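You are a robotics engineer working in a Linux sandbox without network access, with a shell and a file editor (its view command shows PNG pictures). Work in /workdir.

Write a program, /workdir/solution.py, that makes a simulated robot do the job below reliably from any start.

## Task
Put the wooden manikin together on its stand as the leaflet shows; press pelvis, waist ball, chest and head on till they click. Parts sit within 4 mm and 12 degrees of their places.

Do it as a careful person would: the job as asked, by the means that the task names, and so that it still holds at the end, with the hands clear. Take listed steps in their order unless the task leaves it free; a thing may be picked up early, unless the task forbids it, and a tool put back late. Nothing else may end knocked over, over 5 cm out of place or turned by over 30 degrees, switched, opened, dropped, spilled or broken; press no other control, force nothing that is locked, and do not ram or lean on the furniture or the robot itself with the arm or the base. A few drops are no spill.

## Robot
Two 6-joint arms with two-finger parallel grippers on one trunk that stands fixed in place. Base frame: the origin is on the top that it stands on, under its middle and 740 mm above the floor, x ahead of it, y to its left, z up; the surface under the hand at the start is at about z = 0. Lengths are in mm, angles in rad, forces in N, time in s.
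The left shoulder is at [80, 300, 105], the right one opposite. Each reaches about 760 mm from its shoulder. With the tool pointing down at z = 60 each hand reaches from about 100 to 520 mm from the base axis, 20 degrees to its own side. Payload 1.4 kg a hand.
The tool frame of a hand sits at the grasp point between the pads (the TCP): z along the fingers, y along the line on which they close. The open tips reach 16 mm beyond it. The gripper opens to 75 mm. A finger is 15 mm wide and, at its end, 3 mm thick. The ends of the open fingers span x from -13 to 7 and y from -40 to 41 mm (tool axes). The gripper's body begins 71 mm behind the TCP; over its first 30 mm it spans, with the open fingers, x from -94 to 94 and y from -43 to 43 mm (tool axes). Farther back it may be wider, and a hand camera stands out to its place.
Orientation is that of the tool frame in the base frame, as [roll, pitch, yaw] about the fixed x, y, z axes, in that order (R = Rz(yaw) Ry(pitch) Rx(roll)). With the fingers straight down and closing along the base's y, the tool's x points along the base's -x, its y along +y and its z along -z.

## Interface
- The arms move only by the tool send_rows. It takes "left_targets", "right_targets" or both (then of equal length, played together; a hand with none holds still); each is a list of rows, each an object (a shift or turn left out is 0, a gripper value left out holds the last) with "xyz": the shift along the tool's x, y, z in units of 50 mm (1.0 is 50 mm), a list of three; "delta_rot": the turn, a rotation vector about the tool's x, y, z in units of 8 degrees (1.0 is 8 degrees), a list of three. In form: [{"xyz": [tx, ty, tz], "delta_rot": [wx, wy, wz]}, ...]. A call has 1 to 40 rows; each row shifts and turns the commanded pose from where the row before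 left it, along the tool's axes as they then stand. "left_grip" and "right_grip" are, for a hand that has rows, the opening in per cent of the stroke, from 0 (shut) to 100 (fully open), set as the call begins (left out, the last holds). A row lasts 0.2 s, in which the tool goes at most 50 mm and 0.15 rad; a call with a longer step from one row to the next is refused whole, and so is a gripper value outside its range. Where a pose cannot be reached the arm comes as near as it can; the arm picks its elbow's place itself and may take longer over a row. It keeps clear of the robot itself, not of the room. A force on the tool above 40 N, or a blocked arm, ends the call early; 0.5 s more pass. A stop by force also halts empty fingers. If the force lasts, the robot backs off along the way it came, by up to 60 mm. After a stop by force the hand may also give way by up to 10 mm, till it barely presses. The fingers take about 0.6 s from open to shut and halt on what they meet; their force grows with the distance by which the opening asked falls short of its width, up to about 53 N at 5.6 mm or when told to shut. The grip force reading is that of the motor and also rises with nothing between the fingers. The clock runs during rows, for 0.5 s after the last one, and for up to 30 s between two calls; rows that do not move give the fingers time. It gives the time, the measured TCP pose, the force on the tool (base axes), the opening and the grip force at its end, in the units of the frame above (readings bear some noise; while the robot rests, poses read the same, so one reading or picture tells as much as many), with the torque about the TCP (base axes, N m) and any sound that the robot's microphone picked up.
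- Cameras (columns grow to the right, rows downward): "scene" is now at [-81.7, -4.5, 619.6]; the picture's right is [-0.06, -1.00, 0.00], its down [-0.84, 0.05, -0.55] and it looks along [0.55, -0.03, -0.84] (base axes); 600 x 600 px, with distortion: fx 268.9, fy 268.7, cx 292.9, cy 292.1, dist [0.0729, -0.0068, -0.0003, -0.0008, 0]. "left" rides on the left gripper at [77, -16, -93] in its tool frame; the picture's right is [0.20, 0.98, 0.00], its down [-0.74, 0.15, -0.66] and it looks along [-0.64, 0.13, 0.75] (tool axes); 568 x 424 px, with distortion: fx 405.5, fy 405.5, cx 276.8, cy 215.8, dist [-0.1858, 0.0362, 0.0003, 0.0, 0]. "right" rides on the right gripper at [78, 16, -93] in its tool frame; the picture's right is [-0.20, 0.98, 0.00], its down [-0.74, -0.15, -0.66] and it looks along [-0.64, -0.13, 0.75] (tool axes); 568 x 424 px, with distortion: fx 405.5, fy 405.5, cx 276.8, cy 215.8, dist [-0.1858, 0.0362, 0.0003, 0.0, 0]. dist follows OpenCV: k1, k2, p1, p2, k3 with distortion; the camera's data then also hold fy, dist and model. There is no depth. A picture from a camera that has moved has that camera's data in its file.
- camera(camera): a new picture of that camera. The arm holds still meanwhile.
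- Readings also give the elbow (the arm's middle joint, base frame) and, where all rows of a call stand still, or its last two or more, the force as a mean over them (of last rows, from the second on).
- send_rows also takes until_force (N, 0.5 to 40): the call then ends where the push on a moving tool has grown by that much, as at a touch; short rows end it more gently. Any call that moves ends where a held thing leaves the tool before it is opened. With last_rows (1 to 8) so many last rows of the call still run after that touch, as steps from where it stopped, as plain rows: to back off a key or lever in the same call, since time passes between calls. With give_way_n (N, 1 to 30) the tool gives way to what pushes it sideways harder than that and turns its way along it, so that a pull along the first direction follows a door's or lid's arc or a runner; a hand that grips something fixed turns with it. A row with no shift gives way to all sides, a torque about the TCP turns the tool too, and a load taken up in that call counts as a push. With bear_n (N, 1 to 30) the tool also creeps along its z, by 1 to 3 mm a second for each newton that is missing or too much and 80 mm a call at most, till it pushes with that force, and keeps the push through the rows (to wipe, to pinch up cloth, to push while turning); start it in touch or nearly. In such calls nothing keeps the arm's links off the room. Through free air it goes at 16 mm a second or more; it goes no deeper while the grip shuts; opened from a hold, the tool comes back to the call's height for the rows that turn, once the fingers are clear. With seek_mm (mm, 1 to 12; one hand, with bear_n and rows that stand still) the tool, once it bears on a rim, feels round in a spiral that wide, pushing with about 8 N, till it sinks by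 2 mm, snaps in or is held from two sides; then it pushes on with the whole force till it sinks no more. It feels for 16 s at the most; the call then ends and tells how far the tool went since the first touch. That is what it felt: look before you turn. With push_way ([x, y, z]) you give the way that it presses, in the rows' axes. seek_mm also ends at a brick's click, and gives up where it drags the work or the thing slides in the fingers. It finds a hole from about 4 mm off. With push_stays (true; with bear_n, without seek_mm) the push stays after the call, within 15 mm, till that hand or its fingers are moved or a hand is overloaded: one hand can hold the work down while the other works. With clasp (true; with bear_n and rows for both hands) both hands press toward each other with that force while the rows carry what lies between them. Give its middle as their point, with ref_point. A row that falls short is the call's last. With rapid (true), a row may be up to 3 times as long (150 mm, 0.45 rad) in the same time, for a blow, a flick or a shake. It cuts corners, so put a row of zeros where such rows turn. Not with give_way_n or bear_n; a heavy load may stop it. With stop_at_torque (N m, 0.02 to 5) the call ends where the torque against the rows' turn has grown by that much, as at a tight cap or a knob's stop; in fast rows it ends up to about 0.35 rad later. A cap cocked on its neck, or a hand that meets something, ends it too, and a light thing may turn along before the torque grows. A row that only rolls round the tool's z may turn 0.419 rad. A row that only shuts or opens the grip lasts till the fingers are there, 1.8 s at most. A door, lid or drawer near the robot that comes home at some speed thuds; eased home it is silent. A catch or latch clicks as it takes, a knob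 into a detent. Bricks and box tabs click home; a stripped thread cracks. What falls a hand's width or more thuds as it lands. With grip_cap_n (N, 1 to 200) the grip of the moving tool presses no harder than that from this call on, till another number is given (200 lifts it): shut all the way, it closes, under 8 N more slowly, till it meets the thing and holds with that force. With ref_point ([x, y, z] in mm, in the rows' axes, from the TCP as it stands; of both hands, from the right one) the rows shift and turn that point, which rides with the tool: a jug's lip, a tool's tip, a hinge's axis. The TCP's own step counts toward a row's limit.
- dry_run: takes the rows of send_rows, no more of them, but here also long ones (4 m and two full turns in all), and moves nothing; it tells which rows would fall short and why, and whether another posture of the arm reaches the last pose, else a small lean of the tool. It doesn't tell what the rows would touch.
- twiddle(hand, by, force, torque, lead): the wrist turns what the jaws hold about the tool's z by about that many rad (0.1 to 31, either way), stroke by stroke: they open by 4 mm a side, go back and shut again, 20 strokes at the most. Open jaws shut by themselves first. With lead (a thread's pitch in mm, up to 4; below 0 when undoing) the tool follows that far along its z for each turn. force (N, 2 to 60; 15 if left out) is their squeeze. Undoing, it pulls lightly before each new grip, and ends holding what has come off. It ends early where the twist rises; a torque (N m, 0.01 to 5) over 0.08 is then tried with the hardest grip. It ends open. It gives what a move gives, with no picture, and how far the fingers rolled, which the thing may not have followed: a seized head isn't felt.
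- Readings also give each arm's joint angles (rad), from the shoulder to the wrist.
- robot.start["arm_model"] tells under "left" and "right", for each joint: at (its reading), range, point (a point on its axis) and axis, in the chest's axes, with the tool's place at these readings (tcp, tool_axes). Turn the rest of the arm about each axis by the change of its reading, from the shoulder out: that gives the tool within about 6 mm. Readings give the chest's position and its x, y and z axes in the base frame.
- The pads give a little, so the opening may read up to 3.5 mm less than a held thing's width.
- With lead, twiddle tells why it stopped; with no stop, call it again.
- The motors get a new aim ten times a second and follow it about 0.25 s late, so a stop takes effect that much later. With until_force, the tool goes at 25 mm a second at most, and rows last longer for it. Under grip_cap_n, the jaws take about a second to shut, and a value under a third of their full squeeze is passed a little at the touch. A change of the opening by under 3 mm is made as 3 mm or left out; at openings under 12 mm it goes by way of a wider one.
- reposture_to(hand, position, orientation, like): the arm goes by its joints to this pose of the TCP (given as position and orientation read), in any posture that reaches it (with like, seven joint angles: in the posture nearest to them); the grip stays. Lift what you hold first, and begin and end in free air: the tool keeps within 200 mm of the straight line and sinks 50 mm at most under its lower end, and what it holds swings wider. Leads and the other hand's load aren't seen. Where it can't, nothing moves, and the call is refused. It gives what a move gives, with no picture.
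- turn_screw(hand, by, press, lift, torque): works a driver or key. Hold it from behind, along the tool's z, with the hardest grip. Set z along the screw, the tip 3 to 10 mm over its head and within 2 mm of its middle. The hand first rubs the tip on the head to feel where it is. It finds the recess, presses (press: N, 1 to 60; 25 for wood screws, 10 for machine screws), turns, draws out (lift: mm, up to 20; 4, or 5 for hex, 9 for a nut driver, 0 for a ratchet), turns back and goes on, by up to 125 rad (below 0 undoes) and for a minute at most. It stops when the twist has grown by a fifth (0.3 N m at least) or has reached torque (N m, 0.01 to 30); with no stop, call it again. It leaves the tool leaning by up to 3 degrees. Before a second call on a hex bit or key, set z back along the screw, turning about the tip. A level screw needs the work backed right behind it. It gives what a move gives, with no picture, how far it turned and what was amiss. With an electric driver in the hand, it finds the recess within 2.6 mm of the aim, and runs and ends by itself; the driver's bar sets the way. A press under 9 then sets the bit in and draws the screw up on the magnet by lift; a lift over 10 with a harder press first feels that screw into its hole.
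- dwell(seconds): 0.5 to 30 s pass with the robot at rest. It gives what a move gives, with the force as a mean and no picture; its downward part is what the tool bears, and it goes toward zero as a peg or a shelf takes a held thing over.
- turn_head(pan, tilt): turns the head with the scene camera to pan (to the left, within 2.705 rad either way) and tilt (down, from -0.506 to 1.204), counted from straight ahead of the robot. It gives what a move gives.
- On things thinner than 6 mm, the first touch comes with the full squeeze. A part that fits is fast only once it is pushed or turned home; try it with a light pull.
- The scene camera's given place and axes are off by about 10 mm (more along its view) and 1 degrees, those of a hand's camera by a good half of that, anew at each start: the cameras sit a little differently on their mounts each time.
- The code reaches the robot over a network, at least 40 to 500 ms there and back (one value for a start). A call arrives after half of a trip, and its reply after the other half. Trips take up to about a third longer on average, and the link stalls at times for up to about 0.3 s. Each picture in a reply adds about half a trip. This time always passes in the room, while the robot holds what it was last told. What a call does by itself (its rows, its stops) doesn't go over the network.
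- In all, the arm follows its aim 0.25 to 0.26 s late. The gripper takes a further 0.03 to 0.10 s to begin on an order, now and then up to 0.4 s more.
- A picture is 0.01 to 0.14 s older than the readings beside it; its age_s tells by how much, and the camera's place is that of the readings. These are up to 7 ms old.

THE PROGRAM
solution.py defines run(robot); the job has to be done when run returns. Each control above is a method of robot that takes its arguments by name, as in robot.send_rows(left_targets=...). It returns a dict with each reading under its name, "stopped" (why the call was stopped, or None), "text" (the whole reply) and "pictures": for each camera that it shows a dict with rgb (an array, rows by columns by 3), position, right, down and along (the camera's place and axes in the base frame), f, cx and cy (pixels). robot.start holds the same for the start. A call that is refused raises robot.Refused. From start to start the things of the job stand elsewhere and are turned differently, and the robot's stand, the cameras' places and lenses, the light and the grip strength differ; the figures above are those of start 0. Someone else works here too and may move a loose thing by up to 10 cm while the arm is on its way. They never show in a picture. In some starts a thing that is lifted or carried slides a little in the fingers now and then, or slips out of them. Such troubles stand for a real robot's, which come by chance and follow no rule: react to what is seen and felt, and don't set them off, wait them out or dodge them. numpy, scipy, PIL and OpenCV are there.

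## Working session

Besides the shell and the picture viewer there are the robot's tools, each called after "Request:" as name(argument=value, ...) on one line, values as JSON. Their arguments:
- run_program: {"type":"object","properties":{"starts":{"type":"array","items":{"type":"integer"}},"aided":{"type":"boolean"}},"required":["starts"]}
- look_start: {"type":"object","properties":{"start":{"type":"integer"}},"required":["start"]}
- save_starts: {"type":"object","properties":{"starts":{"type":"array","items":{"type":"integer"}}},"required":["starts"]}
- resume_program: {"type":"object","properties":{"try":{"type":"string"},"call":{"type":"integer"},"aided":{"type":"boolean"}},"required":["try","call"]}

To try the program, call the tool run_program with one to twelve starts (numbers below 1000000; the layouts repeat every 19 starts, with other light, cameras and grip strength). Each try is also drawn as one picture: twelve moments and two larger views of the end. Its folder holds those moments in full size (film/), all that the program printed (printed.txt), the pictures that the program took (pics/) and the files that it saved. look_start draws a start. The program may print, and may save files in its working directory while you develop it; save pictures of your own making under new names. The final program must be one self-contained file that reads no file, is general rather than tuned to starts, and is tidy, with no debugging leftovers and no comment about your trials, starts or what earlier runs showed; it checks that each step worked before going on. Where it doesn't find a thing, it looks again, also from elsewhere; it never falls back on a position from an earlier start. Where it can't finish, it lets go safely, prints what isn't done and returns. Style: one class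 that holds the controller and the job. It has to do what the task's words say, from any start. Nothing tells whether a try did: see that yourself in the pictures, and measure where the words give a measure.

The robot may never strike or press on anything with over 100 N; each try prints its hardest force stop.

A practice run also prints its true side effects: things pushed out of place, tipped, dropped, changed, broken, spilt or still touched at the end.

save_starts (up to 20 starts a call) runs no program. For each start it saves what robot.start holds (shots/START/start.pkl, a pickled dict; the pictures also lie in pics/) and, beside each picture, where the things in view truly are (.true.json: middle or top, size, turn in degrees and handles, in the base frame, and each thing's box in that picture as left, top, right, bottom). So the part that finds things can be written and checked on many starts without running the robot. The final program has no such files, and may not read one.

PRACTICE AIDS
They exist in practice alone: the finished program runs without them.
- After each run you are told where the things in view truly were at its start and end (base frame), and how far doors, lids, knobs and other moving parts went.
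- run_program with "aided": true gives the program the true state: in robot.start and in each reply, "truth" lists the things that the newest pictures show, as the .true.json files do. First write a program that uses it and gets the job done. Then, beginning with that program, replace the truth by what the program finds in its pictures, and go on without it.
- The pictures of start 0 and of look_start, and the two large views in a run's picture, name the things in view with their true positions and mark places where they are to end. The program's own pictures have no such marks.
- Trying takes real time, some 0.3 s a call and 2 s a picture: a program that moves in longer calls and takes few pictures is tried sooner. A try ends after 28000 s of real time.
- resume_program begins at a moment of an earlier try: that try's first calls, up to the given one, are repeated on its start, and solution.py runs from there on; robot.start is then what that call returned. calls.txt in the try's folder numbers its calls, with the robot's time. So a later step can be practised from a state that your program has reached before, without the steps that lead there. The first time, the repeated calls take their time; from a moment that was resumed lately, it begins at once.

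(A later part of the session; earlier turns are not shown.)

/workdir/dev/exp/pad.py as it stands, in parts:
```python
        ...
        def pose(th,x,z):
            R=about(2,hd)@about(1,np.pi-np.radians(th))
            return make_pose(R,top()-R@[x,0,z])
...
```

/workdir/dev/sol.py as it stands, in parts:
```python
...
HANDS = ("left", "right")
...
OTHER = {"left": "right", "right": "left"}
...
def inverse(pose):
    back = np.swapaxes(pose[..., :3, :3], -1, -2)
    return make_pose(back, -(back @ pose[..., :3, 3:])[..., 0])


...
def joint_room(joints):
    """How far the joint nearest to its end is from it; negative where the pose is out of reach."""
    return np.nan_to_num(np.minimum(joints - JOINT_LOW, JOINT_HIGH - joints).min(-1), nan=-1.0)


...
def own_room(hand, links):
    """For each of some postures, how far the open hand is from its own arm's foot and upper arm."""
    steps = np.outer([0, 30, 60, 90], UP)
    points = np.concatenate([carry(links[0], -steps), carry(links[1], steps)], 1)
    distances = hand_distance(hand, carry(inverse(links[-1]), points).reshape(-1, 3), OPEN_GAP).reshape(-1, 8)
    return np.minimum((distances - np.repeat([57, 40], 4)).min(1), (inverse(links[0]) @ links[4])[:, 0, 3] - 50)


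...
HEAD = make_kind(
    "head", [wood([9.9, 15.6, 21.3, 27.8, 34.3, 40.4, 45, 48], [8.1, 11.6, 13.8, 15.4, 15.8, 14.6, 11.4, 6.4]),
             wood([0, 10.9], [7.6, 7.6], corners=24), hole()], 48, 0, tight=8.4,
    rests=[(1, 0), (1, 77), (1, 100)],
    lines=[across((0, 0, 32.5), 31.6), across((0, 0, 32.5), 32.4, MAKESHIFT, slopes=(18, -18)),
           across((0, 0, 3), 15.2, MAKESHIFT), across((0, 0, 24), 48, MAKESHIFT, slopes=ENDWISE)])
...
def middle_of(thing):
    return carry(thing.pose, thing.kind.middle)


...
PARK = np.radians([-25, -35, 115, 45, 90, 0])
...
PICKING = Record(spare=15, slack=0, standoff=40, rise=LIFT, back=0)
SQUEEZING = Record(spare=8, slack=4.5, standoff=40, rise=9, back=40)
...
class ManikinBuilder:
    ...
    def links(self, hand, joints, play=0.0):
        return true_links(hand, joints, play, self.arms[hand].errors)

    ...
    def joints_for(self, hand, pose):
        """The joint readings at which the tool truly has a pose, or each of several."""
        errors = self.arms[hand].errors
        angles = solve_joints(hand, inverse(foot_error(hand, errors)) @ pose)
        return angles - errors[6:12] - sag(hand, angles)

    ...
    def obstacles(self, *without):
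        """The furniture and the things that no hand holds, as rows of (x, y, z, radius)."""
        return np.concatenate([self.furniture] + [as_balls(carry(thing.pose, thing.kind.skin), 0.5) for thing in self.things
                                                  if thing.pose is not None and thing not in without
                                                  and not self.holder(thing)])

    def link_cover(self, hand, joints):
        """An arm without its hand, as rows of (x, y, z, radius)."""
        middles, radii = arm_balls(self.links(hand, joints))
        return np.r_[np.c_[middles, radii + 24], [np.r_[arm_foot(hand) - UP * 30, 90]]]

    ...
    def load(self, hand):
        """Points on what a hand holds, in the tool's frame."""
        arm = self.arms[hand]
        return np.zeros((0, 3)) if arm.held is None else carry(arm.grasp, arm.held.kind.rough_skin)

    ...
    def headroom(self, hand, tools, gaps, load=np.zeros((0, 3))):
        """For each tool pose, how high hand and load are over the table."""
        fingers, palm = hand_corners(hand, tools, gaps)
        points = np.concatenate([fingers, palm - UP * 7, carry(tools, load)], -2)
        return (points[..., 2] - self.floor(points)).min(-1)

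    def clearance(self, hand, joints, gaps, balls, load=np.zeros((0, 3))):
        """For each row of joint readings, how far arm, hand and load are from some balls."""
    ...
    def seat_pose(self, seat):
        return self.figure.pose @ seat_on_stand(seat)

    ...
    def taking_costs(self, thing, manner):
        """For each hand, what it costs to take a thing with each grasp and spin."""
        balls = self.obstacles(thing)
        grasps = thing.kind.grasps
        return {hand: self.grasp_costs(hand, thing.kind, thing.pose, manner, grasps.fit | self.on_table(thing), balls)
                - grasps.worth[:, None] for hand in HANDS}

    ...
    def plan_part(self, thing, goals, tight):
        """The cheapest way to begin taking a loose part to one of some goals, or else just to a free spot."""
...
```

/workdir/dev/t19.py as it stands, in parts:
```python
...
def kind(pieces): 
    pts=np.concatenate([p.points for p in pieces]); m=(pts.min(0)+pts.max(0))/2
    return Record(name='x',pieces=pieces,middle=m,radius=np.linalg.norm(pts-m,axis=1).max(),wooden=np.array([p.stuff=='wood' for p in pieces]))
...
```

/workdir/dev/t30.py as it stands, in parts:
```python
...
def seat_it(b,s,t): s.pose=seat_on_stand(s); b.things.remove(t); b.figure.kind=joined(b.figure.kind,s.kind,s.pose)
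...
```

```bash
cd /workdir/dev; sed -n 1,234p src/25_kinds.py
```

```text
# ---------------------------------------------------------------- the kit

BOARD_HALF, BOARD_TOP = np.array([250.0, 310.0]), 9.0
# The leaflet's face lies at x = foot + lean * z from the board's middle.
LEAFLET_FOOT, LEAFLET_LEAN, LEAFLET_HALF, LEAFLET_TOP = 43.0, 0.73, 212.0, 280.0
BOARD_PINS = np.array([(-100, 178), (-100, 118), (-180, 178), (-180, 118), (-180, -122), (-180, -193)])
LEG_SPREAD, ARM_SPREAD, PEG_LENGTH, ROD_TOP = 19.0, 22.0, 10.8, 168.6
LIMB = make_pose(about(0, 0.128), (0, 20.8, -0.9))                # an arm's shoulder, from the top of its pin
ARM_DROOP = make_pose(about(0, -0.05), (0, 0, 0.3))               # how an arm hangs in the play of its pin


def wood(heights, *radii, **options):
    return loft(np.column_stack([heights, *radii]), "wood", **options)


def peg(base, radius=2.28):
    return loft([(base + 0.05, radius), (base + PEG_LENGTH - 1, radius), (base + PEG_LENGTH, radius - 0.7)], "steel", corners=16)


def hole(middle=0.0, radius=2.7):
    return loft([(-0.1, radius), (-0.02, radius)], "hole", (0, middle, 0), corners=12)


def square(middle, half, heights, stuff):
    return block((-half, half), (middle - half, middle + half), heights, stuff)


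def sole():
    arc = np.linspace(0, np.pi / 2, 7)
    return solid([(way * (end - radius + (radius - bevel) * np.cos(a)), side * (9.3 - radius + (radius - bevel) * np.sin(a)), z)
                  for z, bevel in ((0, 0.7), (0.7, 0), (9.4, 0), (10.1, 0.7))
                  for way, end, radius in ((-1, 33.4, 8.1), (1, 11.8, 5.5)) for side in (1, -1) for a in arc], "wood")


def arm_pieces():
    """A bridge with a square pin under it, and the limb that hangs from its end."""
    limb = [ball(0, 9.3, -10, 10, "wood"), wood([-4, -19.9, -35.7, -51.5], [7.3, 8.3, 7.4, 5.7], corners=20),
            ball(-54.5, 6.4, -58.5, -50.5, "wood"), wood([-57.5, -70.8, -84.2, -97.5], [5.8, 6.8, 5.2, 4.2], corners=20),
            wood([-96.5, -105.7, -115, -120.8], [4.9, 7.6, 6.4, 2.7], [3.8, 4.2, 3.6, 1.5], corners=20)]
    return [bevelled((-6.2, 6.2), (-4.2, 20.8), (0, 6.2), "wood"), bevelled((-3, 3), (-3, 3), (-10.5, 1), "steel"),
            *(solid(carry(LIMB, piece.points), "wood") for piece in limb)]


def across(place, width, worth=0.0, headings=(0,), slopes=(0,), frame=np.eye(4)):
    """Lines through a place along which the fingers may close on a part; headings and slopes are in degrees."""
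    return [Record(frame=frame @ make_pose(about(2, np.radians(heading)) @ about(0, np.radians(slope)), place),
                   width=width, worth=worth) for heading, slope in product(headings, slopes)]


def make_grasps(points, lines):
    """The tool poses round some lines in which the closing fingers meet the part nowhere else.

    Some of them come again with the hand leaning to a side, for a part that lies close by something.
    """
    angles, depths = (part.ravel() for part in np.meshgrid(np.arange(0, 360, 6), [1, 5, 8, 11]))
    turns, backs = make_pose(about(1, np.radians(angles))), shift(np.outer(-depths, UP))
    holds = np.interp(depths, [1, 5, 8, 11], [0, -0.1, -0.5, -1.2])
    poses, widths, worth, fit = [np.zeros((0, 4, 4))], [], [], []
    for line in lines:
        local = carry(inverse(line.frame), points)
        beyond = np.abs(local[:, 1]) - line.width / 2
        local[(beyond > 0.3) & (beyond < 10), 1] = line.width / 2 + 2
        local = local[(beyond > 0.3) | (np.linalg.norm(local, axis=1) > 50)]
        clear = np.array([hand_distance("left", carry(inverse(tool), local), line.width + 1.4).min(initial=1) > 0.4
                          for tool in turns @ backs])
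        for lean in (0, 0.3, -0.3) if line.width > THIN else (0,):
            taken = clear & (depths > 5) & (angles % 12 == 0) if lean else clear
            poses.append(line.frame @ turns[taken] @ make_pose(about(0, lean)) @ backs[taken])
            widths += [line.width + 4 * abs(lean)] * taken.sum()
            worth += list(line.worth + holds[taken] - 25 * abs(lean))
            fit += [line.worth > MAKESHIFT and not lean] * taken.sum()
    return Record(poses=np.concatenate(poses), widths=np.array(widths), worth=np.array(worth), fit=np.array(fit))


def make_kind(name, pieces, height, symmetry=1, rests=(), lines=(), tight=0.0):
    """A kind of thing. Its symmetry about z is 1, 2 or 0 for round; its rests are (axis, degrees) from upright.

    A part that is pressed on till it clicks is tight on its peg over the last so many millimetres.
    """
    points = np.concatenate([piece.points for piece in pieces])
    low, high = points.min(0), points.max(0)
    fine, spins, core = skin(pieces, 4), symmetry or 30, None
    if rests:
        core = np.stack(np.meshgrid(*map(np.arange, low + 1, high, [4] * 3)), -1).reshape(-1, 3)
        core = core[distance_to(bundle(pieces, [0] * len(pieces)), core) < 0]
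    return Record(name=name, pieces=pieces, height=height, symmetry=symmetry, tight=tight, points=points,
                  middle=(low + high) / 2, radius=np.linalg.norm(points - (low + high) / 2, axis=1).max(),
                  rests=[about(axis, np.radians(degrees)) for axis, degrees in rests],
                  spins=make_pose(about(2, np.arange(spins) * 2 * np.pi / spins)),
                  wooden=np.array([piece.stuff == "wood" for piece in pieces]),
                  core=core, skin=fine, rough_skin=skin(pieces, 9), grasps=make_grasps(skin(pieces, 2.5) if lines else fine, sum(lines, [])))


MAKESHIFT = -1.5                    # the worth of a grasp that will do to shift a part but not to fit it
THIN = 6.0                          # a grasp that is narrower than this is on a peg
BOTH_WAYS, ALL_ROUND, ENDWISE = (0, 180), range(0, 360, 15), (90, -90)
FORE_AND_AFT = [way * heading for heading in range(50, 131, 8) for way in (1, -1)]
FOOT = make_kind(
    "foot", [sole(), ball(15.6, 7.7, 10.1, 20.1, "wood"), peg(20.1, 2.2), square(0, 3.3, (-0.1, -0.02), "hole")], 20.1,
    rests=[(0, 0), (0, 90), (0, -90), (1, 90), (1, -150)],
    lines=[*(across((x, 0, z), 18.6, 2.2 - 0.2 * z, BOTH_WAYS) for x, z in product((-21, -8, 5), (6, 9, 12))),
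           *(across((-10.8, 0, z), 45.2, 1.4 - 0.2 * z, (90, -90)) for z in (6, 9, 12)),
           across((0, 0, 26), 4.4, 0.2, ALL_ROUND), across((0, 0, 29), 4.4, 0.0, ALL_ROUND),
           across((-23, 0, 5), 10.1, MAKESHIFT, slopes=ENDWISE), across((0, 0, 16), 15.4, MAKESHIFT, ALL_ROUND[::2])])
SHIN = make_kind(
    "shin", [wood(np.linspace(0, 47.5, 7), [6.4, 7.3, 8.45, 9.45, 10.35, 10.2, 8.7]),
             ball(52.6, 8.7, 47.5, 58.1, "wood"), peg(58.1), hole()], 58.1, 0,
    rests=[(1, 0), (1, 84)],
    lines=[across((0, 0, 35), 20.8), across((0, 0, 53), 17.4, -1.2), across((0, 0, 14), 18, MAKESHIFT)])
THIGH = make_kind(
    "thigh", [wood(np.linspace(0, 52, 7), [7.75, 9.5, 10.7, 11.9, 13.05, 13.0, 11.0]),
              ball(55.3, 10.4, 52, 62.1, "wood"), peg(62.1), hole()], 62.1, 0,
    rests=[(1, 0), (1, 82)],
    lines=[across((0, 0, 39), 26.2), across((0, 0, 16), 22.6, MAKESHIFT), across((0, 0, 70), 4.6, MAKESHIFT)])
PELVIS = make_kind(
    "pelvis", [wood([0, 7.1, 12, 17.8, 25.6, 29.7], [17.8, 19.3, 19.05, 18.15, 15.1, 10.6],
                    [28.3, 31.2, 30.6, 29.4, 24.4, 16.5], power=2.7, corners=48),
               peg(29.7), hole(0, 2.2), hole(LEG_SPREAD, 3), hole(-LEG_SPREAD, 3)], 30.4, 2, tight=2.5,
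    rests=[(1, 0), (1, 90), (1, 140)],
    lines=[across((0, 0, 9), 38.6, 0, [90]), across((0, 0, 13), 38.6, -0.4, [90]),
           across((0, 0, 9), 62.2, -0.7), across((0, 0, 13), 62.2, -1.1),
           across((0, 11, 14.85), 29.7, MAKESHIFT, slopes=ENDWISE), across((0, 0, 37.5), 4.6, MAKESHIFT, ALL_ROUND[:12:2])])
WAIST = make_kind(
    "waist ball", [ball(11.4, 15, 0, 22.2, "wood"), peg(22.2), hole()], 22.5, 0, tight=2.5,
    rests=[(1, 0), (1, 70), (1, 125)],
    lines=[across((0, 0, 11.4), 30), across((0, 0, 14.5), 30, -0.4),
           across((0, 0, 11.4), 30, MAKESHIFT, slopes=(25, -25)), across((0, 0, 30), 4.6, MAKESHIFT)])
CHEST = make_kind(
    "chest", [wood([0, 8.8, 17.6, 27, 36.3, 44.6, 51.9], [12, 15, 16.7, 18.5, 19.2, 19.4, 17.8],
                   [19.1, 23.5, 26.2, 29.1, 30.3, 31.3, 28.9], power=2.75, corners=48),
              peg(51.9), hole(), *(square(y, 3.1, (51.9, 52), "hole") for y in (ARM_SPREAD, -ARM_SPREAD))], 52.2, 2, tight=2.5,
    rests=[(1, 0), (1, 85), (1, 145), (0, 75)],
    lines=[across((0, 0, 39), 38.8, 0, [90]), across((0, 0, 42), 62.6, -0.3),
           across((0, 13, 26), 51.9, MAKESHIFT, slopes=ENDWISE), across((9.5, 0, 26), 51.9, MAKESHIFT, slopes=ENDWISE),
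           across((0, 0, 59.5), 4.6, MAKESHIFT - 1, ALL_ROUND[:12:2])])
HEAD = make_kind(
    "head", [wood([9.9, 15.6, 21.3, 27.8, 34.3, 40.4, 45, 48], [8.1, 11.6, 13.8, 15.4, 15.8, 14.6, 11.4, 6.4]),
             wood([0, 10.9], [7.6, 7.6], corners=24), hole()], 48, 0, tight=8.4,
    rests=[(1, 0), (1, 77), (1, 100)],
    lines=[across((0, 0, 32.5), 31.6), across((0, 0, 32.5), 32.4, MAKESHIFT, slopes=(18, -18)),
           across((0, 0, 3), 15.2, MAKESHIFT), across((0, 0, 24), 48, MAKESHIFT, slopes=ENDWISE)])
ARM = make_kind(
    "arm", arm_pieces(), 9, rests=[(1, 90), (1, -90)],
    lines=[across((0, 6, 3.5), 12.4, 0.2, (90, -90)), across((0, 0, 0), 18.6, -0.2, FORE_AND_AFT[4:-4], (0, 12, -12), LIMB),
           across((0, 0, 0), 18.6, -0.6, FORE_AND_AFT[4:-4], (24, -24), LIMB),
           across((0, 0, -21), 16.6, -0.6, [*FORE_AND_AFT, *BOTH_WAYS], frame=LIMB),
           across((0, 0, -34), 15.8, -1.2, [*FORE_AND_AFT, *BOTH_WAYS], frame=LIMB),
           across((0, 0, -71), 13.6, MAKESHIFT, ALL_ROUND[::2], frame=LIMB)])
STAND = make_kind("stand", [loft([(0, 59.8), (13.9, 59.8), (17.8, 55.9)], "black", corners=72),
                            loft([(17.8, 1.85), (ROD_TOP, 1.85)], "steel", corners=12),
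                            *(square(y, 2.8, (17.8, 25.8), "steel") for y in (LEG_SPREAD, -LEG_SPREAD))], 17.8, 2)
POST = make_kind("post", [square(0, 7.8, (0, 134), "wood")], 134)
LOOSE_KINDS = (FOOT, FOOT, SHIN, SHIN, THIGH, THIGH, PELVIS, WAIST, CHEST, HEAD)


def joined(kind, other, pose):
    """The kind that a thing becomes when another is fixed to it at a pose."""
    more = [solid(carry(pose, piece.points), piece.stuff) for piece in other.pieces if piece.middle[2] > 0 or piece.stuff != "hole"]
    return make_kind(kind.name, kind.pieces + more, kind.height)


def make_thing(kind, pose=None):
    """A thing in the room. Its pose is None while it is not known; its haunt is where it was last known to rest."""
    return Record(identity=object(), kind=kind, pose=pose, haunt=None, support=0.0, seen=0, stopovers=0)


def expect(thing, spreads, pose=None, frame=None):
    """Says where the next fit expects a thing, with the spreads of its place (x and y, z) and turn (tilt, yaw).

    The spreads hold at the thing's origin in the base axes, or else in the given frame.
    """
    flat, height, tilt, yaw = spreads
    thing.pose = thing.prior = thing.pose if pose is None else pose
    frame = shift(thing.pose[:3, 3]) if frame is None else frame
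    change = np.kron(np.eye(2), frame[:3, :3].T)
    change[:3, 3:] = frame[:3, :3].T @ cross_matrix(thing.pose[:3, 3] - frame[:3, 3])
    thing.firmness = change.T / np.array([flat, flat, height, tilt, tilt, yaw]) ** 2 @ change
    return thing


def upright(pose, height):
    return make_pose(about(2, heading_of(pose)), (*pose[:2, 3], height))


def middle_of(thing):
    return carry(thing.pose, thing.kind.middle)


def resting(kind, rotation, place):
    """The pose of a thing that rests, so turned, on a place."""
    return make_pose(rotation, place - np.r_[(rotation @ kind.middle)[:2], (kind.points @ rotation[2]).min()])


def headings(kind, rest, count):
    """A resting thing turned about the vertical in so many steps, less those in which it looks the same."""
    different = (1, count, count // 2)[kind.symmetry] if rest[2, 2] > 0.99 else count
    return about(2, np.arange(different) * 2 * np.pi / count) @ rest


def nearest_spin(kind, pose, like):
    """Of the poses in which a thing looks as it does in this one, the one that is turned most like another."""
    if kind.symmetry:
        poses = pose @ kind.spins
        return poses[(poses[:, :3, :3] * like[:3, :3]).sum((1, 2)).argmax()]
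    return make_pose(turn(np.cross(like[:3, 2], pose[:3, 2]) / np.sinc(angle_between(like[:3, 2], pose[:3, 2]) / np.pi))
                     @ like[:3, :3], pose[:3, 3])


def make_seats():
    """The parts' seats in the leaflet's order. A seat's pose, in the stand's frame, is None till it is filled."""
    def seat(name, kind, under, offset=0.0, lead=PEG_LENGTH):
        return Record(name=name, kind=kind, under=under, offset=offset, lead=lead, pose=None, fast=False)

    base = Record(kind=STAND, pose=np.eye(4))
    feet = [seat(hand + " foot", FOOT, base, SIDE[hand] * LEG_SPREAD, 8.0) for hand in HANDS]
    shins = [seat(hand + " shin", SHIN, foot) for hand, foot in zip(HANDS, feet)]
    thighs = [seat(hand + " thigh", THIGH, shin) for hand, shin in zip(HANDS, shins)]
    pelvis = seat("pelvis", PELVIS, thighs[0])
    waist = seat("waist ball", WAIST, pelvis)
    chest = seat("chest", CHEST, waist)
    arms = [seat(hand + " arm", ARM, chest, SIDE[hand] * ARM_SPREAD) for hand in HANDS]
    return [*feet, *shins, *thighs, pelvis, waist, chest, *arms, seat("head", HEAD, chest)]


def seat_on_stand(seat):
    """Where a part belongs in the stand's frame, going by the part that it rests on. The pelvis goes by the rod."""
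    pose = seat.under.pose @ shift((0, seat.offset, seat.under.kind.height))
    if seat.kind is PELVIS:
        return shift(UP * (pose[2, 3] + 0.3))
    if seat.offset:
        return pose @ make_pose(about(2, np.pi * (seat.kind is ARM and seat.offset < 0)))
    return pose @ make_pose(about(2, -heading_of(pose)))
```

```bash
cd /workdir/dev; cat > t35.py <<'E'
from t30 import *
b,_=load('/workdir/tmp/lay_2.pkl')
for t in b.things: print(t.kind.name,middle_of(t).round(),t.pose[:3,2].round(2))
for s in b.seats[:-1]:
    seat_it(b,s,next(t for t in b.things if t.kind is s.kind))
t=next(t for t in b.things if t.kind is HEAD)
for m in (PICKING,SQUEEZING):
    T=b.taking_costs(t,m)
    for h in HANDS:
        i,j=np.nonzero(np.isfinite(T[h])); print(m,h,len(i),T[h].min())
        for k in T[h][i,j].argsort()[:4]: print('   ',T[h][i[k],j[k]],HEAD.grasps.widths[i[k]],HEAD.grasps.worth[i[k]],(t.pose@HEAD.spins[j[k]]@HEAD.grasps.poses[i[k]])[:3,2:].T.ravel())
    print(vars(b.plan_part(t,[b.seat_pose(b.seats[-1])],m is SQUEEZING)).get('cost'))
E
./r t35.py; cat /workdir/tmp/o[01].txt | sort -n
```

```text
stand [271.  12.  93.] [-0.  0.  1.]
post [362. 247.  76.] [ 0. -0.  1.]
post [ 359. -213.   76.] [ 0. -0.  1.]
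arm [362. 263.  88.] [0.01 0.01 1.  ]
arm [ 359. -229.   88.] [ 0.   -0.02  1.  ]
foot [250. 309.  25.] [-0.01 -0.01  1.  ]
foot [396.  58.  25.] [0.01 0.01 1.  ]
shin [179. -74.  43.] [0. 0. 1.]
shin [164.  56.  43.] [ 0. -0.  1.]
thigh [84. 50. 37.] [ 0. -0.  1.]
thigh [191. 170.  45.] [ 0. -0.  1.]
pelvis [ 272. -105.   30.] [-0.01 -0.01  1.  ]
waist ball [ 131. -146.   15.] [0.01 0.01 1.  ]
chest [ 240. -247.   28.] [-0.68 -0.73  0.09]
head [ 120. -268.   14.] [-0.57  0.78  0.25]
namespace(spare=15, slack=0, standoff=40, rise=30.0, back=0) left 0 inf
namespace(spare=15, slack=0, standoff=40, rise=30.0, back=0) right 0 inf
inf
namespace(spare=8, slack=4.5, standoff=40, rise=9, back=40) left 0 inf
namespace(spare=8, slack=4.5, standoff=40, rise=9, back=40) right 0 inf
inf
0 15 177 s foL4> foL2 foL5> foR2 shL0 shR1 thL0 thL0 peL3 waL1 chL2 arL3 arR4 heR5> heR0
1 14 151 s foL2 foL4> foR2 shR0 shL1 thR0 thR0 peL1 waR2 chR4> chL1 arL2 arR6 heR1
2 13 121 s foL6 foL7 shR0 shL1 thR1 thL3 peR2 waR3 chR5> chR0 arR3 arL3 !!head[-151. -280.]
3 15 133 s foL4> foL2 foR8> foR2 shR1 shL1 thL1 thL1 peL1 waR5> waL2 chR2 arL3 arR4 heR0
4 17 161 s foL4> foL2 foL5> foR2 shL1 shR2> shR1 thL1 thL1 peR2 waR5> waL1 chR1 arL2 arR6 heR6> heR0
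5 16 162 s foL4> foL2 foL5> foR3 shL0 shR1 thL1 thL1 peL1 waL2 chR4> chR0 arL3 arR4 heR8*> heR0
6 15 146 s foL4> foL2 foL5> foR3 shR1 shL1 thR0 thR1 peL2 waR2 chL6> chR0 arL3 arR4 heR3
7 16 102 s foL2 foL8*> foR2 shR0 shL1 thL1 thL5> thL0 peR3 waR2 chR7> chL4> chR1 arL3 arR4 heR6*=
```

View /workdir/shots/2/pics/000_scene.png

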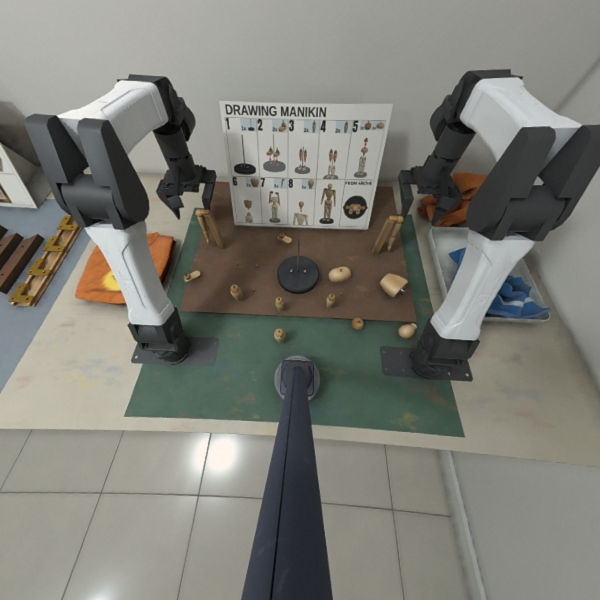

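```bash
cd /workdir/dev; sed -n 62,145p src/20_solids.py; ls exp; grep -l dry_run exp/*
```

```text
    return np.maximum.reduceat(planes[:, :3] @ points.astype(np.float32).T + planes[:, 3:], starts).min(0)


# ---------------------------------------------------------------- the hand

def finger_piece(rows):
    """A piece of the finger on the tool's +y side, from rows of (z, lowest x, highest x, thickness)."""
    return solid([(x, y, z) for z, low, high, thick in rows for x in (low, high) for y in (0, thick)])


FINGER = [finger_piece([(16, -6, 6, 3), (-12, -32, 7, 7)]),
          finger_piece([(-12, -32, 7, 7), (-32, -50, 8, 15), (-65, -50, 9, 27)]),
          finger_piece([(-32, -50, -49, 15), (-52, -95, -49, 22), (-65, -95, -49, 27)])]
PALM = [block((-96, 9), (-43, 43), (-63, -88)),
        loft([(-88, 31), (-190, 31)], at=(-44, 0, 0), corners=8),
        block((-96, -60), (-25, 25), (-88, -114)),
        solid([(x, y + dy, z + dz) for x, y, z in ((-14, 8, -122), (85, 16, -110))
               for dy in (-6, 6) for dz in (-7, 7)]),
        block((70, 103), (2, 32), (-92, -124))]
FINGER_BUNDLE = bundle(FINGER, (0, 1, 3))
PALM_BUNDLE = bundle(PALM, [5] * len(PALM))
FINGER_CORNERS = np.concatenate([piece.points for piece in FINGER])
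PALM_CORNERS = np.concatenate([piece.points for piece in PALM])
HAND_MIDDLE, HAND_HALF = np.array([[3.0], [0.0], [-90.0]]), np.array([[105.0], [68.0], [107.0]])
OPEN_GAP, LEAST_GAP, AMPLE_ROOM = 75.0, 13.0, 12.0
FINGER_SKIN, PALM_SKIN = np.r_[skin(FINGER[:1], 4), skin(FINGER[1:], 10)], skin(PALM, 16)
ARM_BALLS = ([(1, (0, 0, z), 55) for z in (60, 110, 160, 210, 264)] + [(2, (-60, 0, z), 48) for z in (40, 90, 140, 190, 245)]
             + [(3, (0, 0, 40), 46), (3, (0, 0, 74), 46), (3, (-42, 0, 74), 44)])


def hand_distance(hand, points, gap):
    """How far points given in the tool frame are from the hand."""
    x, y, z = points.T
    return np.minimum(distance_to(FINGER_BUNDLE, np.c_[x, np.abs(y) - gap / 2, z]),
                      distance_to(PALM_BUNDLE, np.c_[x, -SIDE[hand] * y, z]))


def hand_room(hand, tool, gap, balls):
    """How far the hand is from some rows of (x, y, z, radius), as long as that is not ample."""
    local = tool[:3, :3].T @ (balls[:, :3] - tool[:3, 3]).T
    near = (np.abs(local - HAND_MIDDLE) - HAND_HALF).max(0) < balls[:, 3] + AMPLE_ROOM
    return (hand_distance(hand, local[:, near].T, gap) - balls[near, 3]).min(initial=AMPLE_ROOM)


def hand_corners(hand, tools, gaps):
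    """The corners of the fingers and those of the rest of the hand, for each tool pose."""
    finger = FINGER_CORNERS + np.multiply.outer(gaps, [(0, 0.5, 0)])
    return (carry(tools, np.concatenate([finger, finger * (1, -1, 1)], -2)),
            carry(tools, PALM_CORNERS * (1, -SIDE[hand], 1)))


def hand_skin(hand, gap):
    """Points all over a hand, in its tool frame."""
    finger = FINGER_SKIN + (0, gap / 2, 0)
    return np.r_[finger, finger * (1, -1, 1), PALM_SKIN * (1, -SIDE[hand], 1)]


def opening(width, manner):
    """How wide the fingers open round a part. Round a peg they stay over the face that it stands on."""
    return np.minimum(width + np.where(width < THIN, 7, manner.spare), OPEN_GAP)


def hands_room(giver, taking, given_width, taken_width):
    """How near two hands get as one takes a part from the other. The taker's pose is in the giver's tool frame."""
    taker = OTHER[giver]
    coming = carry(taking @ shift(np.outer([0, -14, -30], UP)), hand_skin(taker, opening(taken_width, MEETING)))
    room = hand_distance(giver, coming.reshape(-1, 3), given_width).min()
    if room < 0:
        return room
    return min(room, hand_distance(giver, carry(taking, hand_skin(taker, taken_width)), given_width + 9).min() + 1)


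def own_room(hand, links):
    """For each of some postures, how far the open hand is from its own arm's foot and upper arm."""
    steps = np.outer([0, 30, 60, 90], UP)
    points = np.concatenate([carry(links[0], -steps), carry(links[1], steps)], 1)
    distances = hand_distance(hand, carry(inverse(links[-1]), points).reshape(-1, 3), OPEN_GAP).reshape(-1, 8)
    return np.minimum((distances - np.repeat([57, 40], 4)).min(1), (inverse(links[0]) @ links[4])[:, 0, 3] - 50)


def arm_balls(links):
    """The middles of balls that cover the arm's links, and their radii."""
    middles = np.stack([(links[link] @ np.r_[place, 1])[..., :3] for link, place, _ in ARM_BALLS], -2)
    return middles, np.array([radius for _, _, radius in ARM_BALLS], float)
d1.py
h1.py
i1.py
i2.py
i3.py
insp.py
j1.py
j2.py
j3.py
joints.py
k1.py
main.py
meet.py
pad.py
resync.py
survey.py
exp/d1.py
exp/meet.py
exp/resync.py
```

```bash
cd /workdir/dev; cat exp/d1.py; cat >> t35.py <<'E'
h='right'
tools=((t.pose@HEAD.spins)[None]@HEAD.grasps.poses[:,None]); W=np.repeat(HEAD.grasps.widths,30); wo=np.repeat(HEAD.grasps.worth,30); tools=tools.reshape(-1,4,4)
for h in HANDS:
    q=b.joints_for(h,tools); e=joint_room(q); hr=b.headroom(h,tools,W+8)
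    ok=np.nonzero((e>0)&(hr>-0.5))[0]; print(h,len(tools),(e>0).sum(),len(ok))
    L=b.links(h,q[ok]); own=own_room(h,L); wr=(inverse(L[0])@L[4])[:,0,3]
    cl=b.clearance(h,q[ok],W[ok]+8,b.obstacles(t)); cl2=b.clearance(h,q[ok],W[ok]+8,np.r_[b.obstacles(t),b.link_cover(OTHER[h],PARK)])
    for k in (-cl2).argsort()[:8]: print('  own %.0f wrist %.0f cl %.0f cl2 %.0f ease %.2f hr %.1f'%(own[k],wr[k],cl[k],cl2[k],e[ok[k]],hr[ok[k]]),W[ok[k]],wo[ok[k]].round(1),np.degrees(q[ok[k]]).round(),tools[ok[k],:3,2],tools[ok[k],:3,0])
E
./r t35.py | tail -18
```

```text
def run(robot):
    b=begin(robot); ch=np.random.default_rng(3); out=[]
    for hand in HANDS:
        b.follow(hand,[b.joints(hand)-(0,0.35,0,0,0,0)]); b.travel(hand,PARK,rest=3)
    for hand in ('right','left'):
        N=200000; R=Rotation.random(N,random_state=1).as_matrix(); P=ch.uniform((60,-480,10),(330,100,220),(N,3))*(1,-SIDE[hand],1)
        T=make_pose(R,P); q=solve_joints(hand,T); k=np.nonzero((joint_room(q)>0.05)&(R[:,2,2]<0.3))[0]
        k=k[b.__class__.headroom(Record(floor=lambda p:0*p[...,0]),hand,T[k],60.)>2]
        L=link_poses(hand,q[k]); c=np.concatenate(hand_corners(hand,T[k],60.),1)
        dbase=np.linalg.norm(c[...,:2]-arm_foot(hand)[:2],axis=-1).min(1); dmast=np.minimum(np.linalg.norm(c[...,:2],axis=-1).min(1),np.linalg.norm(arm_balls(L)[0][...,:2],axis=-1).min(1)-45)
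        n=260 if hand=='right' else 60
        pickd=np.r_[k[dbase<85][:n],k[(dmast<110)&(dbase>85)][:n//3],k[(dmast>110)&(dbase>85)][:n//4]]
        for i in pickd:
            line=np.linspace(b.joints(hand),q[i],31)[1:]; mid=q[i]*0.5+b.joints(hand)*0.5
            line=np.r_[np.linspace(b.joints(hand),mid,9)[1:],np.linspace(mid,q[i],33)[1:]]
            aims=list(link_poses(hand,line)[-1]); steps=[inverse(a)@c for a,c in zip([b.arms[hand].aim]+aims,aims)]
            rows=[{"xyz":(s[:3,3]/ROW_SHIFT).tolist(),"delta_rot":(turn_vector(s[:3,:3])/ROW_TURN).tolist()} for s in steps]
            try: r=b.robot.dry_run(**{hand+'_targets':rows})
            except robot.Refused as e: log('refused',e); continue
            out.append((hand,line,r['text'],{k:v for k,v in r.items() if k not in('pictures','text')}))
            if len(out)<6: log(r['text'],list(r))
            if len(out)%20==0: _pk.dump(out,open('dry.pkl','wb')); log(len(out))
    _pk.dump(out,open('dry.pkl','wb'))
left 34410 3733 72
  own 197 wrist 470 cl -5 cl2 -42 ease 1.05 hr 1.3 32.800000000000004 -8.7 [81. 37. 86.  8. 86. 23.] [ 0.09 -0.7  -0.71] [-0.51  0.58 -0.63]
  own 173 wrist 536 cl 12 cl2 -44 ease 0.11 hr 0.1 31.6 -1.2 [75. 64. 32. 59. 67. 33.] [-0.24 -0.41 -0.88] [-0.73  0.67 -0.12]
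  own 161 wrist 519 cl 12 cl2 -45 ease 0.47 hr -0.4 31.6 -1.2 [76. 53. 52. 44. 71. 36.] [-0.16 -0.48 -0.86] [-0.75  0.62 -0.21]
  own 204 wrist 500 cl 6 cl2 -47 ease 0.72 hr 1.0 32.800000000000004 -8.7 [79. 45. 67. 30. 80. 25.] [-0.02 -0.57 -0.82] [-0.57  0.68 -0.46]
  own 191 wrist 532 cl 12 cl2 -50 ease 0.19 hr 1.3 32.800000000000004 -8.7 [77. 61. 36. 56. 74. 24.] [-0.14 -0.42 -0.89] [-0.6   0.75 -0.26]
  own 203 wrist 464 cl -26 cl2 -53 ease 1.10 hr 1.9 31.6 -1.2 [ 85.  36.  89.   7. 102.  35.] [ 0.31 -0.66 -0.68] [-0.61  0.41 -0.68]
  own 215 wrist 530 cl 12 cl2 -54 ease 0.19 hr 1.4 32.800000000000004 -8.7 [77. 60. 37. 57. 76. 42.] [-0.1  -0.39 -0.91] [-0.81  0.56 -0.15]
  own 205 wrist 486 cl -19 cl2 -55 ease 0.88 hr 5.6 32.800000000000004 -8.7 [84. 41. 76. 20. 94. 16.] [ 0.18 -0.61 -0.77] [-0.37  0.68 -0.63]
right 34410 13446 564
  own -27 wrist 167 cl -27 cl2 -27 ease 0.34 hr -0.2 31.6 -1.2 [ 14.  -6. 143.  69.  96.  62.] [-0.45 -0.19 -0.87] [-0.62  0.77  0.16]
  own -27 wrist 151 cl -27 cl2 -27 ease 0.27 hr -0.2 31.6 -1.2 [ 45. -13. 144.  72.  80. -91.] [-0.45 -0.19 -0.87] [ 0.62 -0.77 -0.16]
  own -27 wrist 161 cl -27 cl2 -27 ease 0.33 hr 0.3 31.6 -1.2 [ 20.  -9. 143.  69.  98.  67.] [-0.39 -0.27 -0.88] [-0.67  0.74  0.07]
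  own -27 wrist 152 cl -27 cl2 -27 ease 0.29 hr 0.3 31.6 -1.2 [ 53. -12. 144.  71.  83. -84.] [-0.39 -0.27 -0.88] [ 0.67 -0.74 -0.07]
  own -28 wrist 157 cl -28 cl2 -28 ease 0.31 hr 0.6 31.6 -1.2 [ 27. -11. 143.  70. 101.  73.] [-0.32 -0.34 -0.89] [-0.7   0.71 -0.02]
  own -28 wrist 154 cl -28 cl2 -28 ease 0.31 hr 0.6 31.6 -1.2 [ 60. -11. 144.  70.  86. -78.] [-0.32 -0.34 -0.89] [ 0.7  -0.71  0.02]
  own -29 wrist 154 cl -29 cl2 -29 ease 0.30 hr 0.1 31.6 -1.2 [ 34. -12. 144.  71. 104.  79.] [-0.24 -0.41 -0.88] [-0.73  0.67 -0.12]
  own -29 wrist 157 cl -29 cl2 -29 ease 0.32 hr 0.1 31.6 -1.2 [ 66.  -9. 144.  70.  88. -72.] [-0.24 -0.41 -0.88] [ 0.73 -0.67  0.12]
```

Request:
run_program(starts=[56,42,43,45,46])

```text
start 56: the program ran to its end; ended at 1437 s after 621 calls; force stops 0; side effects: none; picture: runs/037_start56/film.png
truly, at the start (base frame, mm): manikin foot middle [474.0, 198.0, 10.0], turned -78.0 degrees; manikin shin middle [212.0, -205.0, 44.0], turned -123.0 degrees; manikin thigh middle [111.0, -147.0, 37.0], turned -97.0 degrees; manikin foot middle [216.0, 163.0, 25.0], turned 61.0 degrees; manikin shin middle [276.0, -46.0, 44.0], turned -102.0 degrees; manikin thigh middle [144.0, -70.0, 37.0], turned -114.0 degrees; manikin arm middle [425.0, 111.0, 88.0], turned 90.0 degrees; manikin arm middle [425.0, -381.0, 88.0], turned -90.0 degrees; manikin pelvis middle [386.0, -269.0, 30.0], turned 38.0 degrees; manikin waist ball middle [328.0, 30.0, 26.0], turned -116.0 degrees; manikin chest middle [193.0, -297.0, 23.0], turned -10.0 degrees; manikin head middle [468.0, -109.0, 22.0], turned 71.0 degrees; folded orange t-shirt middle [335.0, 332.0, 31.0], turned -89.0 degrees; folded orange t-shirt middle [343.0,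 337.0, 10.0], turned -91.0 degrees; manikin stand middle [335.0, -140.0, 94.0], turned -90.0 degrees; manikin kit board middle [460.0, -140.0, 72.0], turned -90.0 degrees
truly, at the end (base frame, mm): manikin foot middle [321.0, -122.0, 43.0], turned -90.0 degrees; manikin shin middle [332.0, -122.0, 82.0], turned -90.0 degrees; manikin thigh middle [332.0, -160.0, 142.0], turned -15.0 degrees; manikin foot middle [322.0, -160.0, 43.0], turned -90.0 degrees; manikin shin middle [332.0, -160.0, 82.0], turned 6.0 degrees; manikin thigh middle [332.0, -122.0, 142.0], turned -138.0 degrees; manikin arm middle [334.0, -104.0, 215.0], turned 87.0 degrees; manikin arm middle [331.0, -178.0, 215.0], turned -93.0 degrees; manikin pelvis middle [332.0, -141.0, 188.0], turned 89.0 degrees; manikin waist ball middle [332.0, -141.0, 214.0], turned 156.0 degrees; manikin chest middle [332.0, -141.0, 251.0], turned 87.0 degrees; manikin head middle [332.0, -141.0, 296.0], turned 140.0 degrees; folded orange t-shirt middle [335.0, 332.0, 31.0], turned -89.0 degrees; folded orange t-shirt middle [343.0, 337.0, 10.0], turned -91.0 degrees; brass corner middle [322.0, 563.0, 14.0], turned -90.0 degrees; brass corner middle [242.0, 563.0, 14.0], turned -90.0 degrees
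Setback: the left arm stopped: stopped in row 8 (left hand): the held thing left the tool; the commanded pose is now the measured one
The manikin is put together.

start 42: the program ran to its end; ended at 1947 s after 742 calls; force stops 0; side effects: none; picture: runs/037_start42/film.png
truly, at the start (base frame, mm): manikin foot middle [243.0, 145.0, 25.0], turned 88.0 degrees; manikin shin middle [160.0, -207.0, 35.0], turned 88.0 degrees; manikin thigh middle [253.0, -17.0, 46.0], turned 153.0 degrees; manikin foot middle [373.0, 103.0, 25.0], turned -105.0 degrees; manikin shin middle [175.0, -282.0, 35.0], turned -94.0 degrees; manikin thigh middle [406.0, 24.0, 46.0], turned 17.0 degrees; manikin arm middle [425.0, 111.0, 88.0], turned 90.0 degrees; manikin arm middle [425.0, -381.0, 88.0], turned -90.0 degrees; manikin pelvis middle [156.0, -99.0, 21.0], turned 38.0 degrees; manikin waist ball middle [86.0, -8.0, 17.0], turned -37.0 degrees; manikin chest middle [349.0, -301.0, 27.0], turned 156.0 degrees; folded orange t-shirt middle [335.0, 332.0, 31.0], turned -89.0 degrees; folded orange t-shirt middle [343.0, 337.0, 10.0], turned -91.0 degrees; manikin stand middle [335.0, -140.0, 94.0], turned -90.0 degrees; manikin kit board middle [460.0, -140.0, 72.0], turned -90.0 degrees; manikin leaflet middle [607.0, -140.0, 142.0], turned -90.0 degrees
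truly, at the end (base frame, mm): manikin foot middle [331.0, -187.0, 36.0], turned 117.0 degrees; manikin shin middle [334.0, -121.0, 82.0], turned 127.0 degrees; manikin thigh middle [389.0, -267.0, 22.0], turned 8.0 degrees; manikin foot middle [324.0, -121.0, 43.0], turned -90.0 degrees; manikin shin middle [360.0, -215.0, 30.0], turned -179.0 degrees; manikin thigh middle [334.0, -121.0, 142.0], turned 130.0 degrees; manikin arm middle [334.0, -102.0, 215.0], turned 90.0 degrees; manikin arm middle [335.0, -177.0, 215.0], turned -90.0 degrees; manikin pelvis middle [334.0, -140.0, 188.0], turned 89.0 degrees; manikin waist ball middle [334.0, -140.0, 214.0], turned 117.0 degrees; manikin chest middle [334.0, -140.0, 251.0], turned 90.0 degrees; manikin head middle [334.0, -140.0, 296.0], turned -155.0 degrees; folded orange t-shirt middle [335.0, 332.0, 31.0], turned -89.0 degrees; folded orange t-shirt middle [343.0, 337.0, 10.0], turned -91.0 degrees; brass corner middle [322.0, 563.0, 14.0], turned -90.0 degrees; corner rest middle [365.0, 561.0, 6.0], turned -90.0 degrees
Setback: the right arm stopped: stopped in row 16 (right hand): the held thing left the tool; the commanded pose is now the measured one
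Setback: the pelvis is not to be seen
The manikin is put together.

start 43: the program ran to its end; ended at 1136 s after 514 calls; force stops 0; side effects: none; picture: runs/037_start43/film.png
truly, at the start (base frame, mm): manikin foot middle [416.0, 107.0, 25.0], turned -146.0 degrees; manikin shin middle [229.0, -195.0, 44.0], turned -85.0 degrees; manikin thigh middle [110.0, 58.0, 37.0], turned -8.0 degrees; manikin foot middle [448.0, -76.0, 25.0], turned -174.0 degrees; manikin shin middle [211.0, -30.0, 44.0], turned -115.0 degrees; manikin thigh middle [255.0, 145.0, 46.0], turned 126.0 degrees; manikin arm middle [425.0, 211.0, 88.0], turned 90.0 degrees; manikin arm middle [425.0, -281.0, 88.0], turned -90.0 degrees; manikin pelvis middle [408.0, -165.0, 30.0], turned 167.0 degrees; manikin waist ball middle [142.0, -14.0, 17.0], turned -83.0 degrees; manikin chest middle [320.0, -269.0, 27.0], turned 87.0 degrees; manikin head middle [411.0, -393.0, 13.0], turned 152.0 degrees; folded orange t-shirt middle [335.0, 432.0, 31.0], turned -89.0 degrees; folded orange t-shirt middle [343.0, 437.0, 10.0], turned -91.0 degrees; blue towel middle [329.0, -541.0, 27.0], its own corners [[376.0, -579.0, 7.0], [429.0, -474.0, 9.0], [271.0, -449.0, 7.0], [244.0, -633.0, 50.0]], 24% lying open; white tray middle [370.0, -540.0, 13.0], turned -90.0 degrees
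truly, at the end (base frame, mm): manikin foot middle [324.0, -21.0, 43.0], turned -89.0 degrees; manikin shin middle [335.0, -21.0, 82.0], turned -140.0 degrees; manikin thigh middle [335.0, -21.0, 142.0], turned 17.0 degrees; manikin foot middle [324.0, -59.0, 43.0], turned -89.0 degrees; manikin shin middle [335.0, -59.0, 82.0], turned -110.0 degrees; manikin thigh middle [335.0, -59.0, 142.0], turned 39.0 degrees; manikin arm middle [335.0, -3.0, 215.0], turned 91.0 degrees; manikin arm middle [336.0, -77.0, 215.0], turned -89.0 degrees; manikin pelvis middle [335.0, -40.0, 188.0], turned 91.0 degrees; manikin waist ball middle [335.0, -40.0, 214.0], turned -61.0 degrees; manikin chest middle [335.0, -40.0, 251.0], turned 91.0 degrees; manikin head middle [335.0, -40.0, 296.0], turned 29.0 degrees; folded orange t-shirt middle [335.0, 432.0, 31.0], turned -89.0 degrees; blue towel middle [329.0, -541.0, 27.0], its own corners [[376.0, -579.0, 7.0], [429.0, -474.0, 9.0], [271.0, -449.0, 7.0], [244.0, -633.0, 50.0]], 24% lying open; folded orange t-shirt middle [343.0, 437.0, 10.0], turned -91.0 degrees; white tray middle [370.0, -540.0, 13.0], turned -90.0 degrees
The manikin is put together.

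start 45: the program ran to its end; ended at 1249 s after 576 calls; force stops 0; side effects: none; picture: runs/037_start45/film.png
truly, at the start (base frame, mm): manikin foot middle [482.0, 209.0, 25.0], turned 107.0 degrees; manikin shin middle [232.0, -94.0, 44.0], turned -24.0 degrees; manikin thigh middle [117.0, -5.0, 37.0], turned 128.0 degrees; manikin foot middle [298.0, 260.0, 25.0], turned 35.0 degrees; manikin shin middle [389.0, 180.0, 44.0], turned 164.0 degrees; manikin thigh middle [164.0, -141.0, 13.0], turned -101.0 degrees; manikin arm middle [425.0, 211.0, 88.0], turned 90.0 degrees; manikin arm middle [425.0, -281.0, 88.0], turned -90.0 degrees; manikin pelvis middle [120.0, -156.0, 21.0], turned 129.0 degrees; manikin waist ball middle [351.0, 63.0, 26.0], turned 175.0 degrees; manikin chest middle [521.0, -297.0, 27.0], turned 20.0 degrees; manikin head middle [456.0, -409.0, 13.0], turned 127.0 degrees; folded orange t-shirt middle [335.0, 432.0, 31.0], turned -89.0 degrees; folded orange t-shirt middle [343.0, 437.0, 10.0], turned -91.0 degrees; blue towel middle [329.0, -541.0, 27.0], its own corners [[376.0, -579.0, 7.0], [429.0, -474.0, 9.0], [271.0, -449.0, 7.0], [244.0, -633.0, 50.0]], 24% lying open; manikin stand middle [335.0, -40.0, 94.0], turned -90.0 degrees
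truly, at the end (base frame, mm): manikin foot middle [324.0, -59.0, 43.0], turned -92.0 degrees; manikin shin middle [335.0, -21.0, 82.0], turned -34.0 degrees; manikin thigh middle [335.0, -22.0, 142.0], turned 117.0 degrees; manikin foot middle [324.0, -21.0, 43.0], turned -90.0 degrees; manikin shin middle [335.0, -59.0, 82.0], turned -122.0 degrees; manikin thigh middle [335.0, -59.0, 142.0], turned 178.0 degrees; manikin arm middle [334.0, -3.0, 215.0], turned 91.0 degrees; manikin arm middle [336.0, -77.0, 215.0], turned -89.0 degrees; manikin pelvis middle [335.0, -40.0, 188.0], turned -90.0 degrees; manikin waist ball middle [335.0, -40.0, 214.0], turned -164.0 degrees; manikin chest middle [335.0, -40.0, 251.0], turned 91.0 degrees; manikin head middle [335.0, -40.0, 296.0], turned -13.0 degrees; folded orange t-shirt middle [335.0, 432.0, 31.0], turned -89.0 degrees; folded orange t-shirt middle [343.0, 437.0, 10.0], turned -91.0 degrees; blue towel middle [329.0, -541.0, 27.0], its own corners [[376.0, -579.0, 7.0], [429.0, -474.0, 9.0], [271.0, -449.0, 7.0], [244.0, -633.0, 50.0]], 24% lying open; white tray middle [370.0, -540.0, 13.0], turned -90.0 degrees
Setback: the arm does not come off
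Setback: the right arm stopped: out of reach
The manikin is put together.

start 46: the program ran to its end; ended at 1155 s after 562 calls; force stops 0; side effects: none; picture: runs/037_start46/film.png
truly, at the start (base frame, mm): manikin foot middle [434.0, 27.0, 25.0], turned 177.0 degrees; manikin shin middle [196.0, -129.0, 44.0], turned 11.0 degrees; manikin thigh middle [213.0, 132.0, 46.0], turned -91.0 degrees; manikin foot middle [259.0, 225.0, 24.0], turned 11.0 degrees; manikin shin middle [316.0, 51.0, 44.0], turned 18.0 degrees; manikin thigh middle [261.0, 7.0, 46.0], turned -5.0 degrees; manikin arm middle [375.0, 161.0, 88.0], turned 90.0 degrees; manikin arm middle [375.0, -331.0, 88.0], turned -90.0 degrees; manikin pelvis middle [177.0, -181.0, 30.0], turned 2.0 degrees; manikin waist ball middle [178.0, 2.0, 26.0], turned 156.0 degrees; manikin chest middle [389.0, -265.0, 27.0], turned 164.0 degrees; manikin head middle [229.0, -363.0, 22.0], turned -109.0 degrees; folded orange t-shirt middle [285.0, 382.0, 31.0], turned -89.0 degrees; folded orange t-shirt middle [293.0, 387.0, 10.0], turned -91.0 degrees; manikin kit board middle [410.0, -90.0, 72.0], turned -90.0 degrees; manikin stand middle [285.0, -90.0, 94.0], turned -90.0 degrees
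truly, at the end (base frame, mm): manikin foot middle [274.0, -109.0, 43.0], turned -91.0 degrees; manikin shin middle [285.0, -109.0, 82.0], turned 106.0 degrees; manikin thigh middle [285.0, -109.0, 142.0], turned -131.0 degrees; manikin foot middle [274.0, -71.0, 43.0], turned -90.0 degrees; manikin shin middle [285.0, -71.0, 82.0], turned 11.0 degrees; manikin thigh middle [285.0, -71.0, 142.0], turned 39.0 degrees; manikin arm middle [286.0, -52.0, 215.0], turned 88.0 degrees; manikin arm middle [282.0, -127.0, 215.0], turned -93.0 degrees; manikin pelvis middle [285.0, -90.0, 188.0], turned 91.0 degrees; manikin waist ball middle [285.0, -90.0, 214.0], turned 124.0 degrees; manikin chest middle [285.0, -90.0, 251.0], turned 87.0 degrees; manikin head middle [284.0, -90.0, 296.0], turned -154.0 degrees; folded orange t-shirt middle [285.0, 382.0, 31.0], turned -89.0 degrees; folded orange t-shirt middle [293.0, 387.0, 10.0], turned -91.0 degrees; blue towel middle [279.0, -591.0, 27.0], its own corners [[326.0, -629.0, 7.0], [379.0, -524.0, 9.0], [221.0, -499.0, 7.0], [194.0, -683.0, 50.0]], 24% lying open; white tray middle [320.0, -590.0, 13.0], turned -90.0 degrees
Setback: the left arm stopped: stopped in row 6 (left hand): the held thing left the tool; the commanded pose is now the measured one
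The manikin is put together.
```

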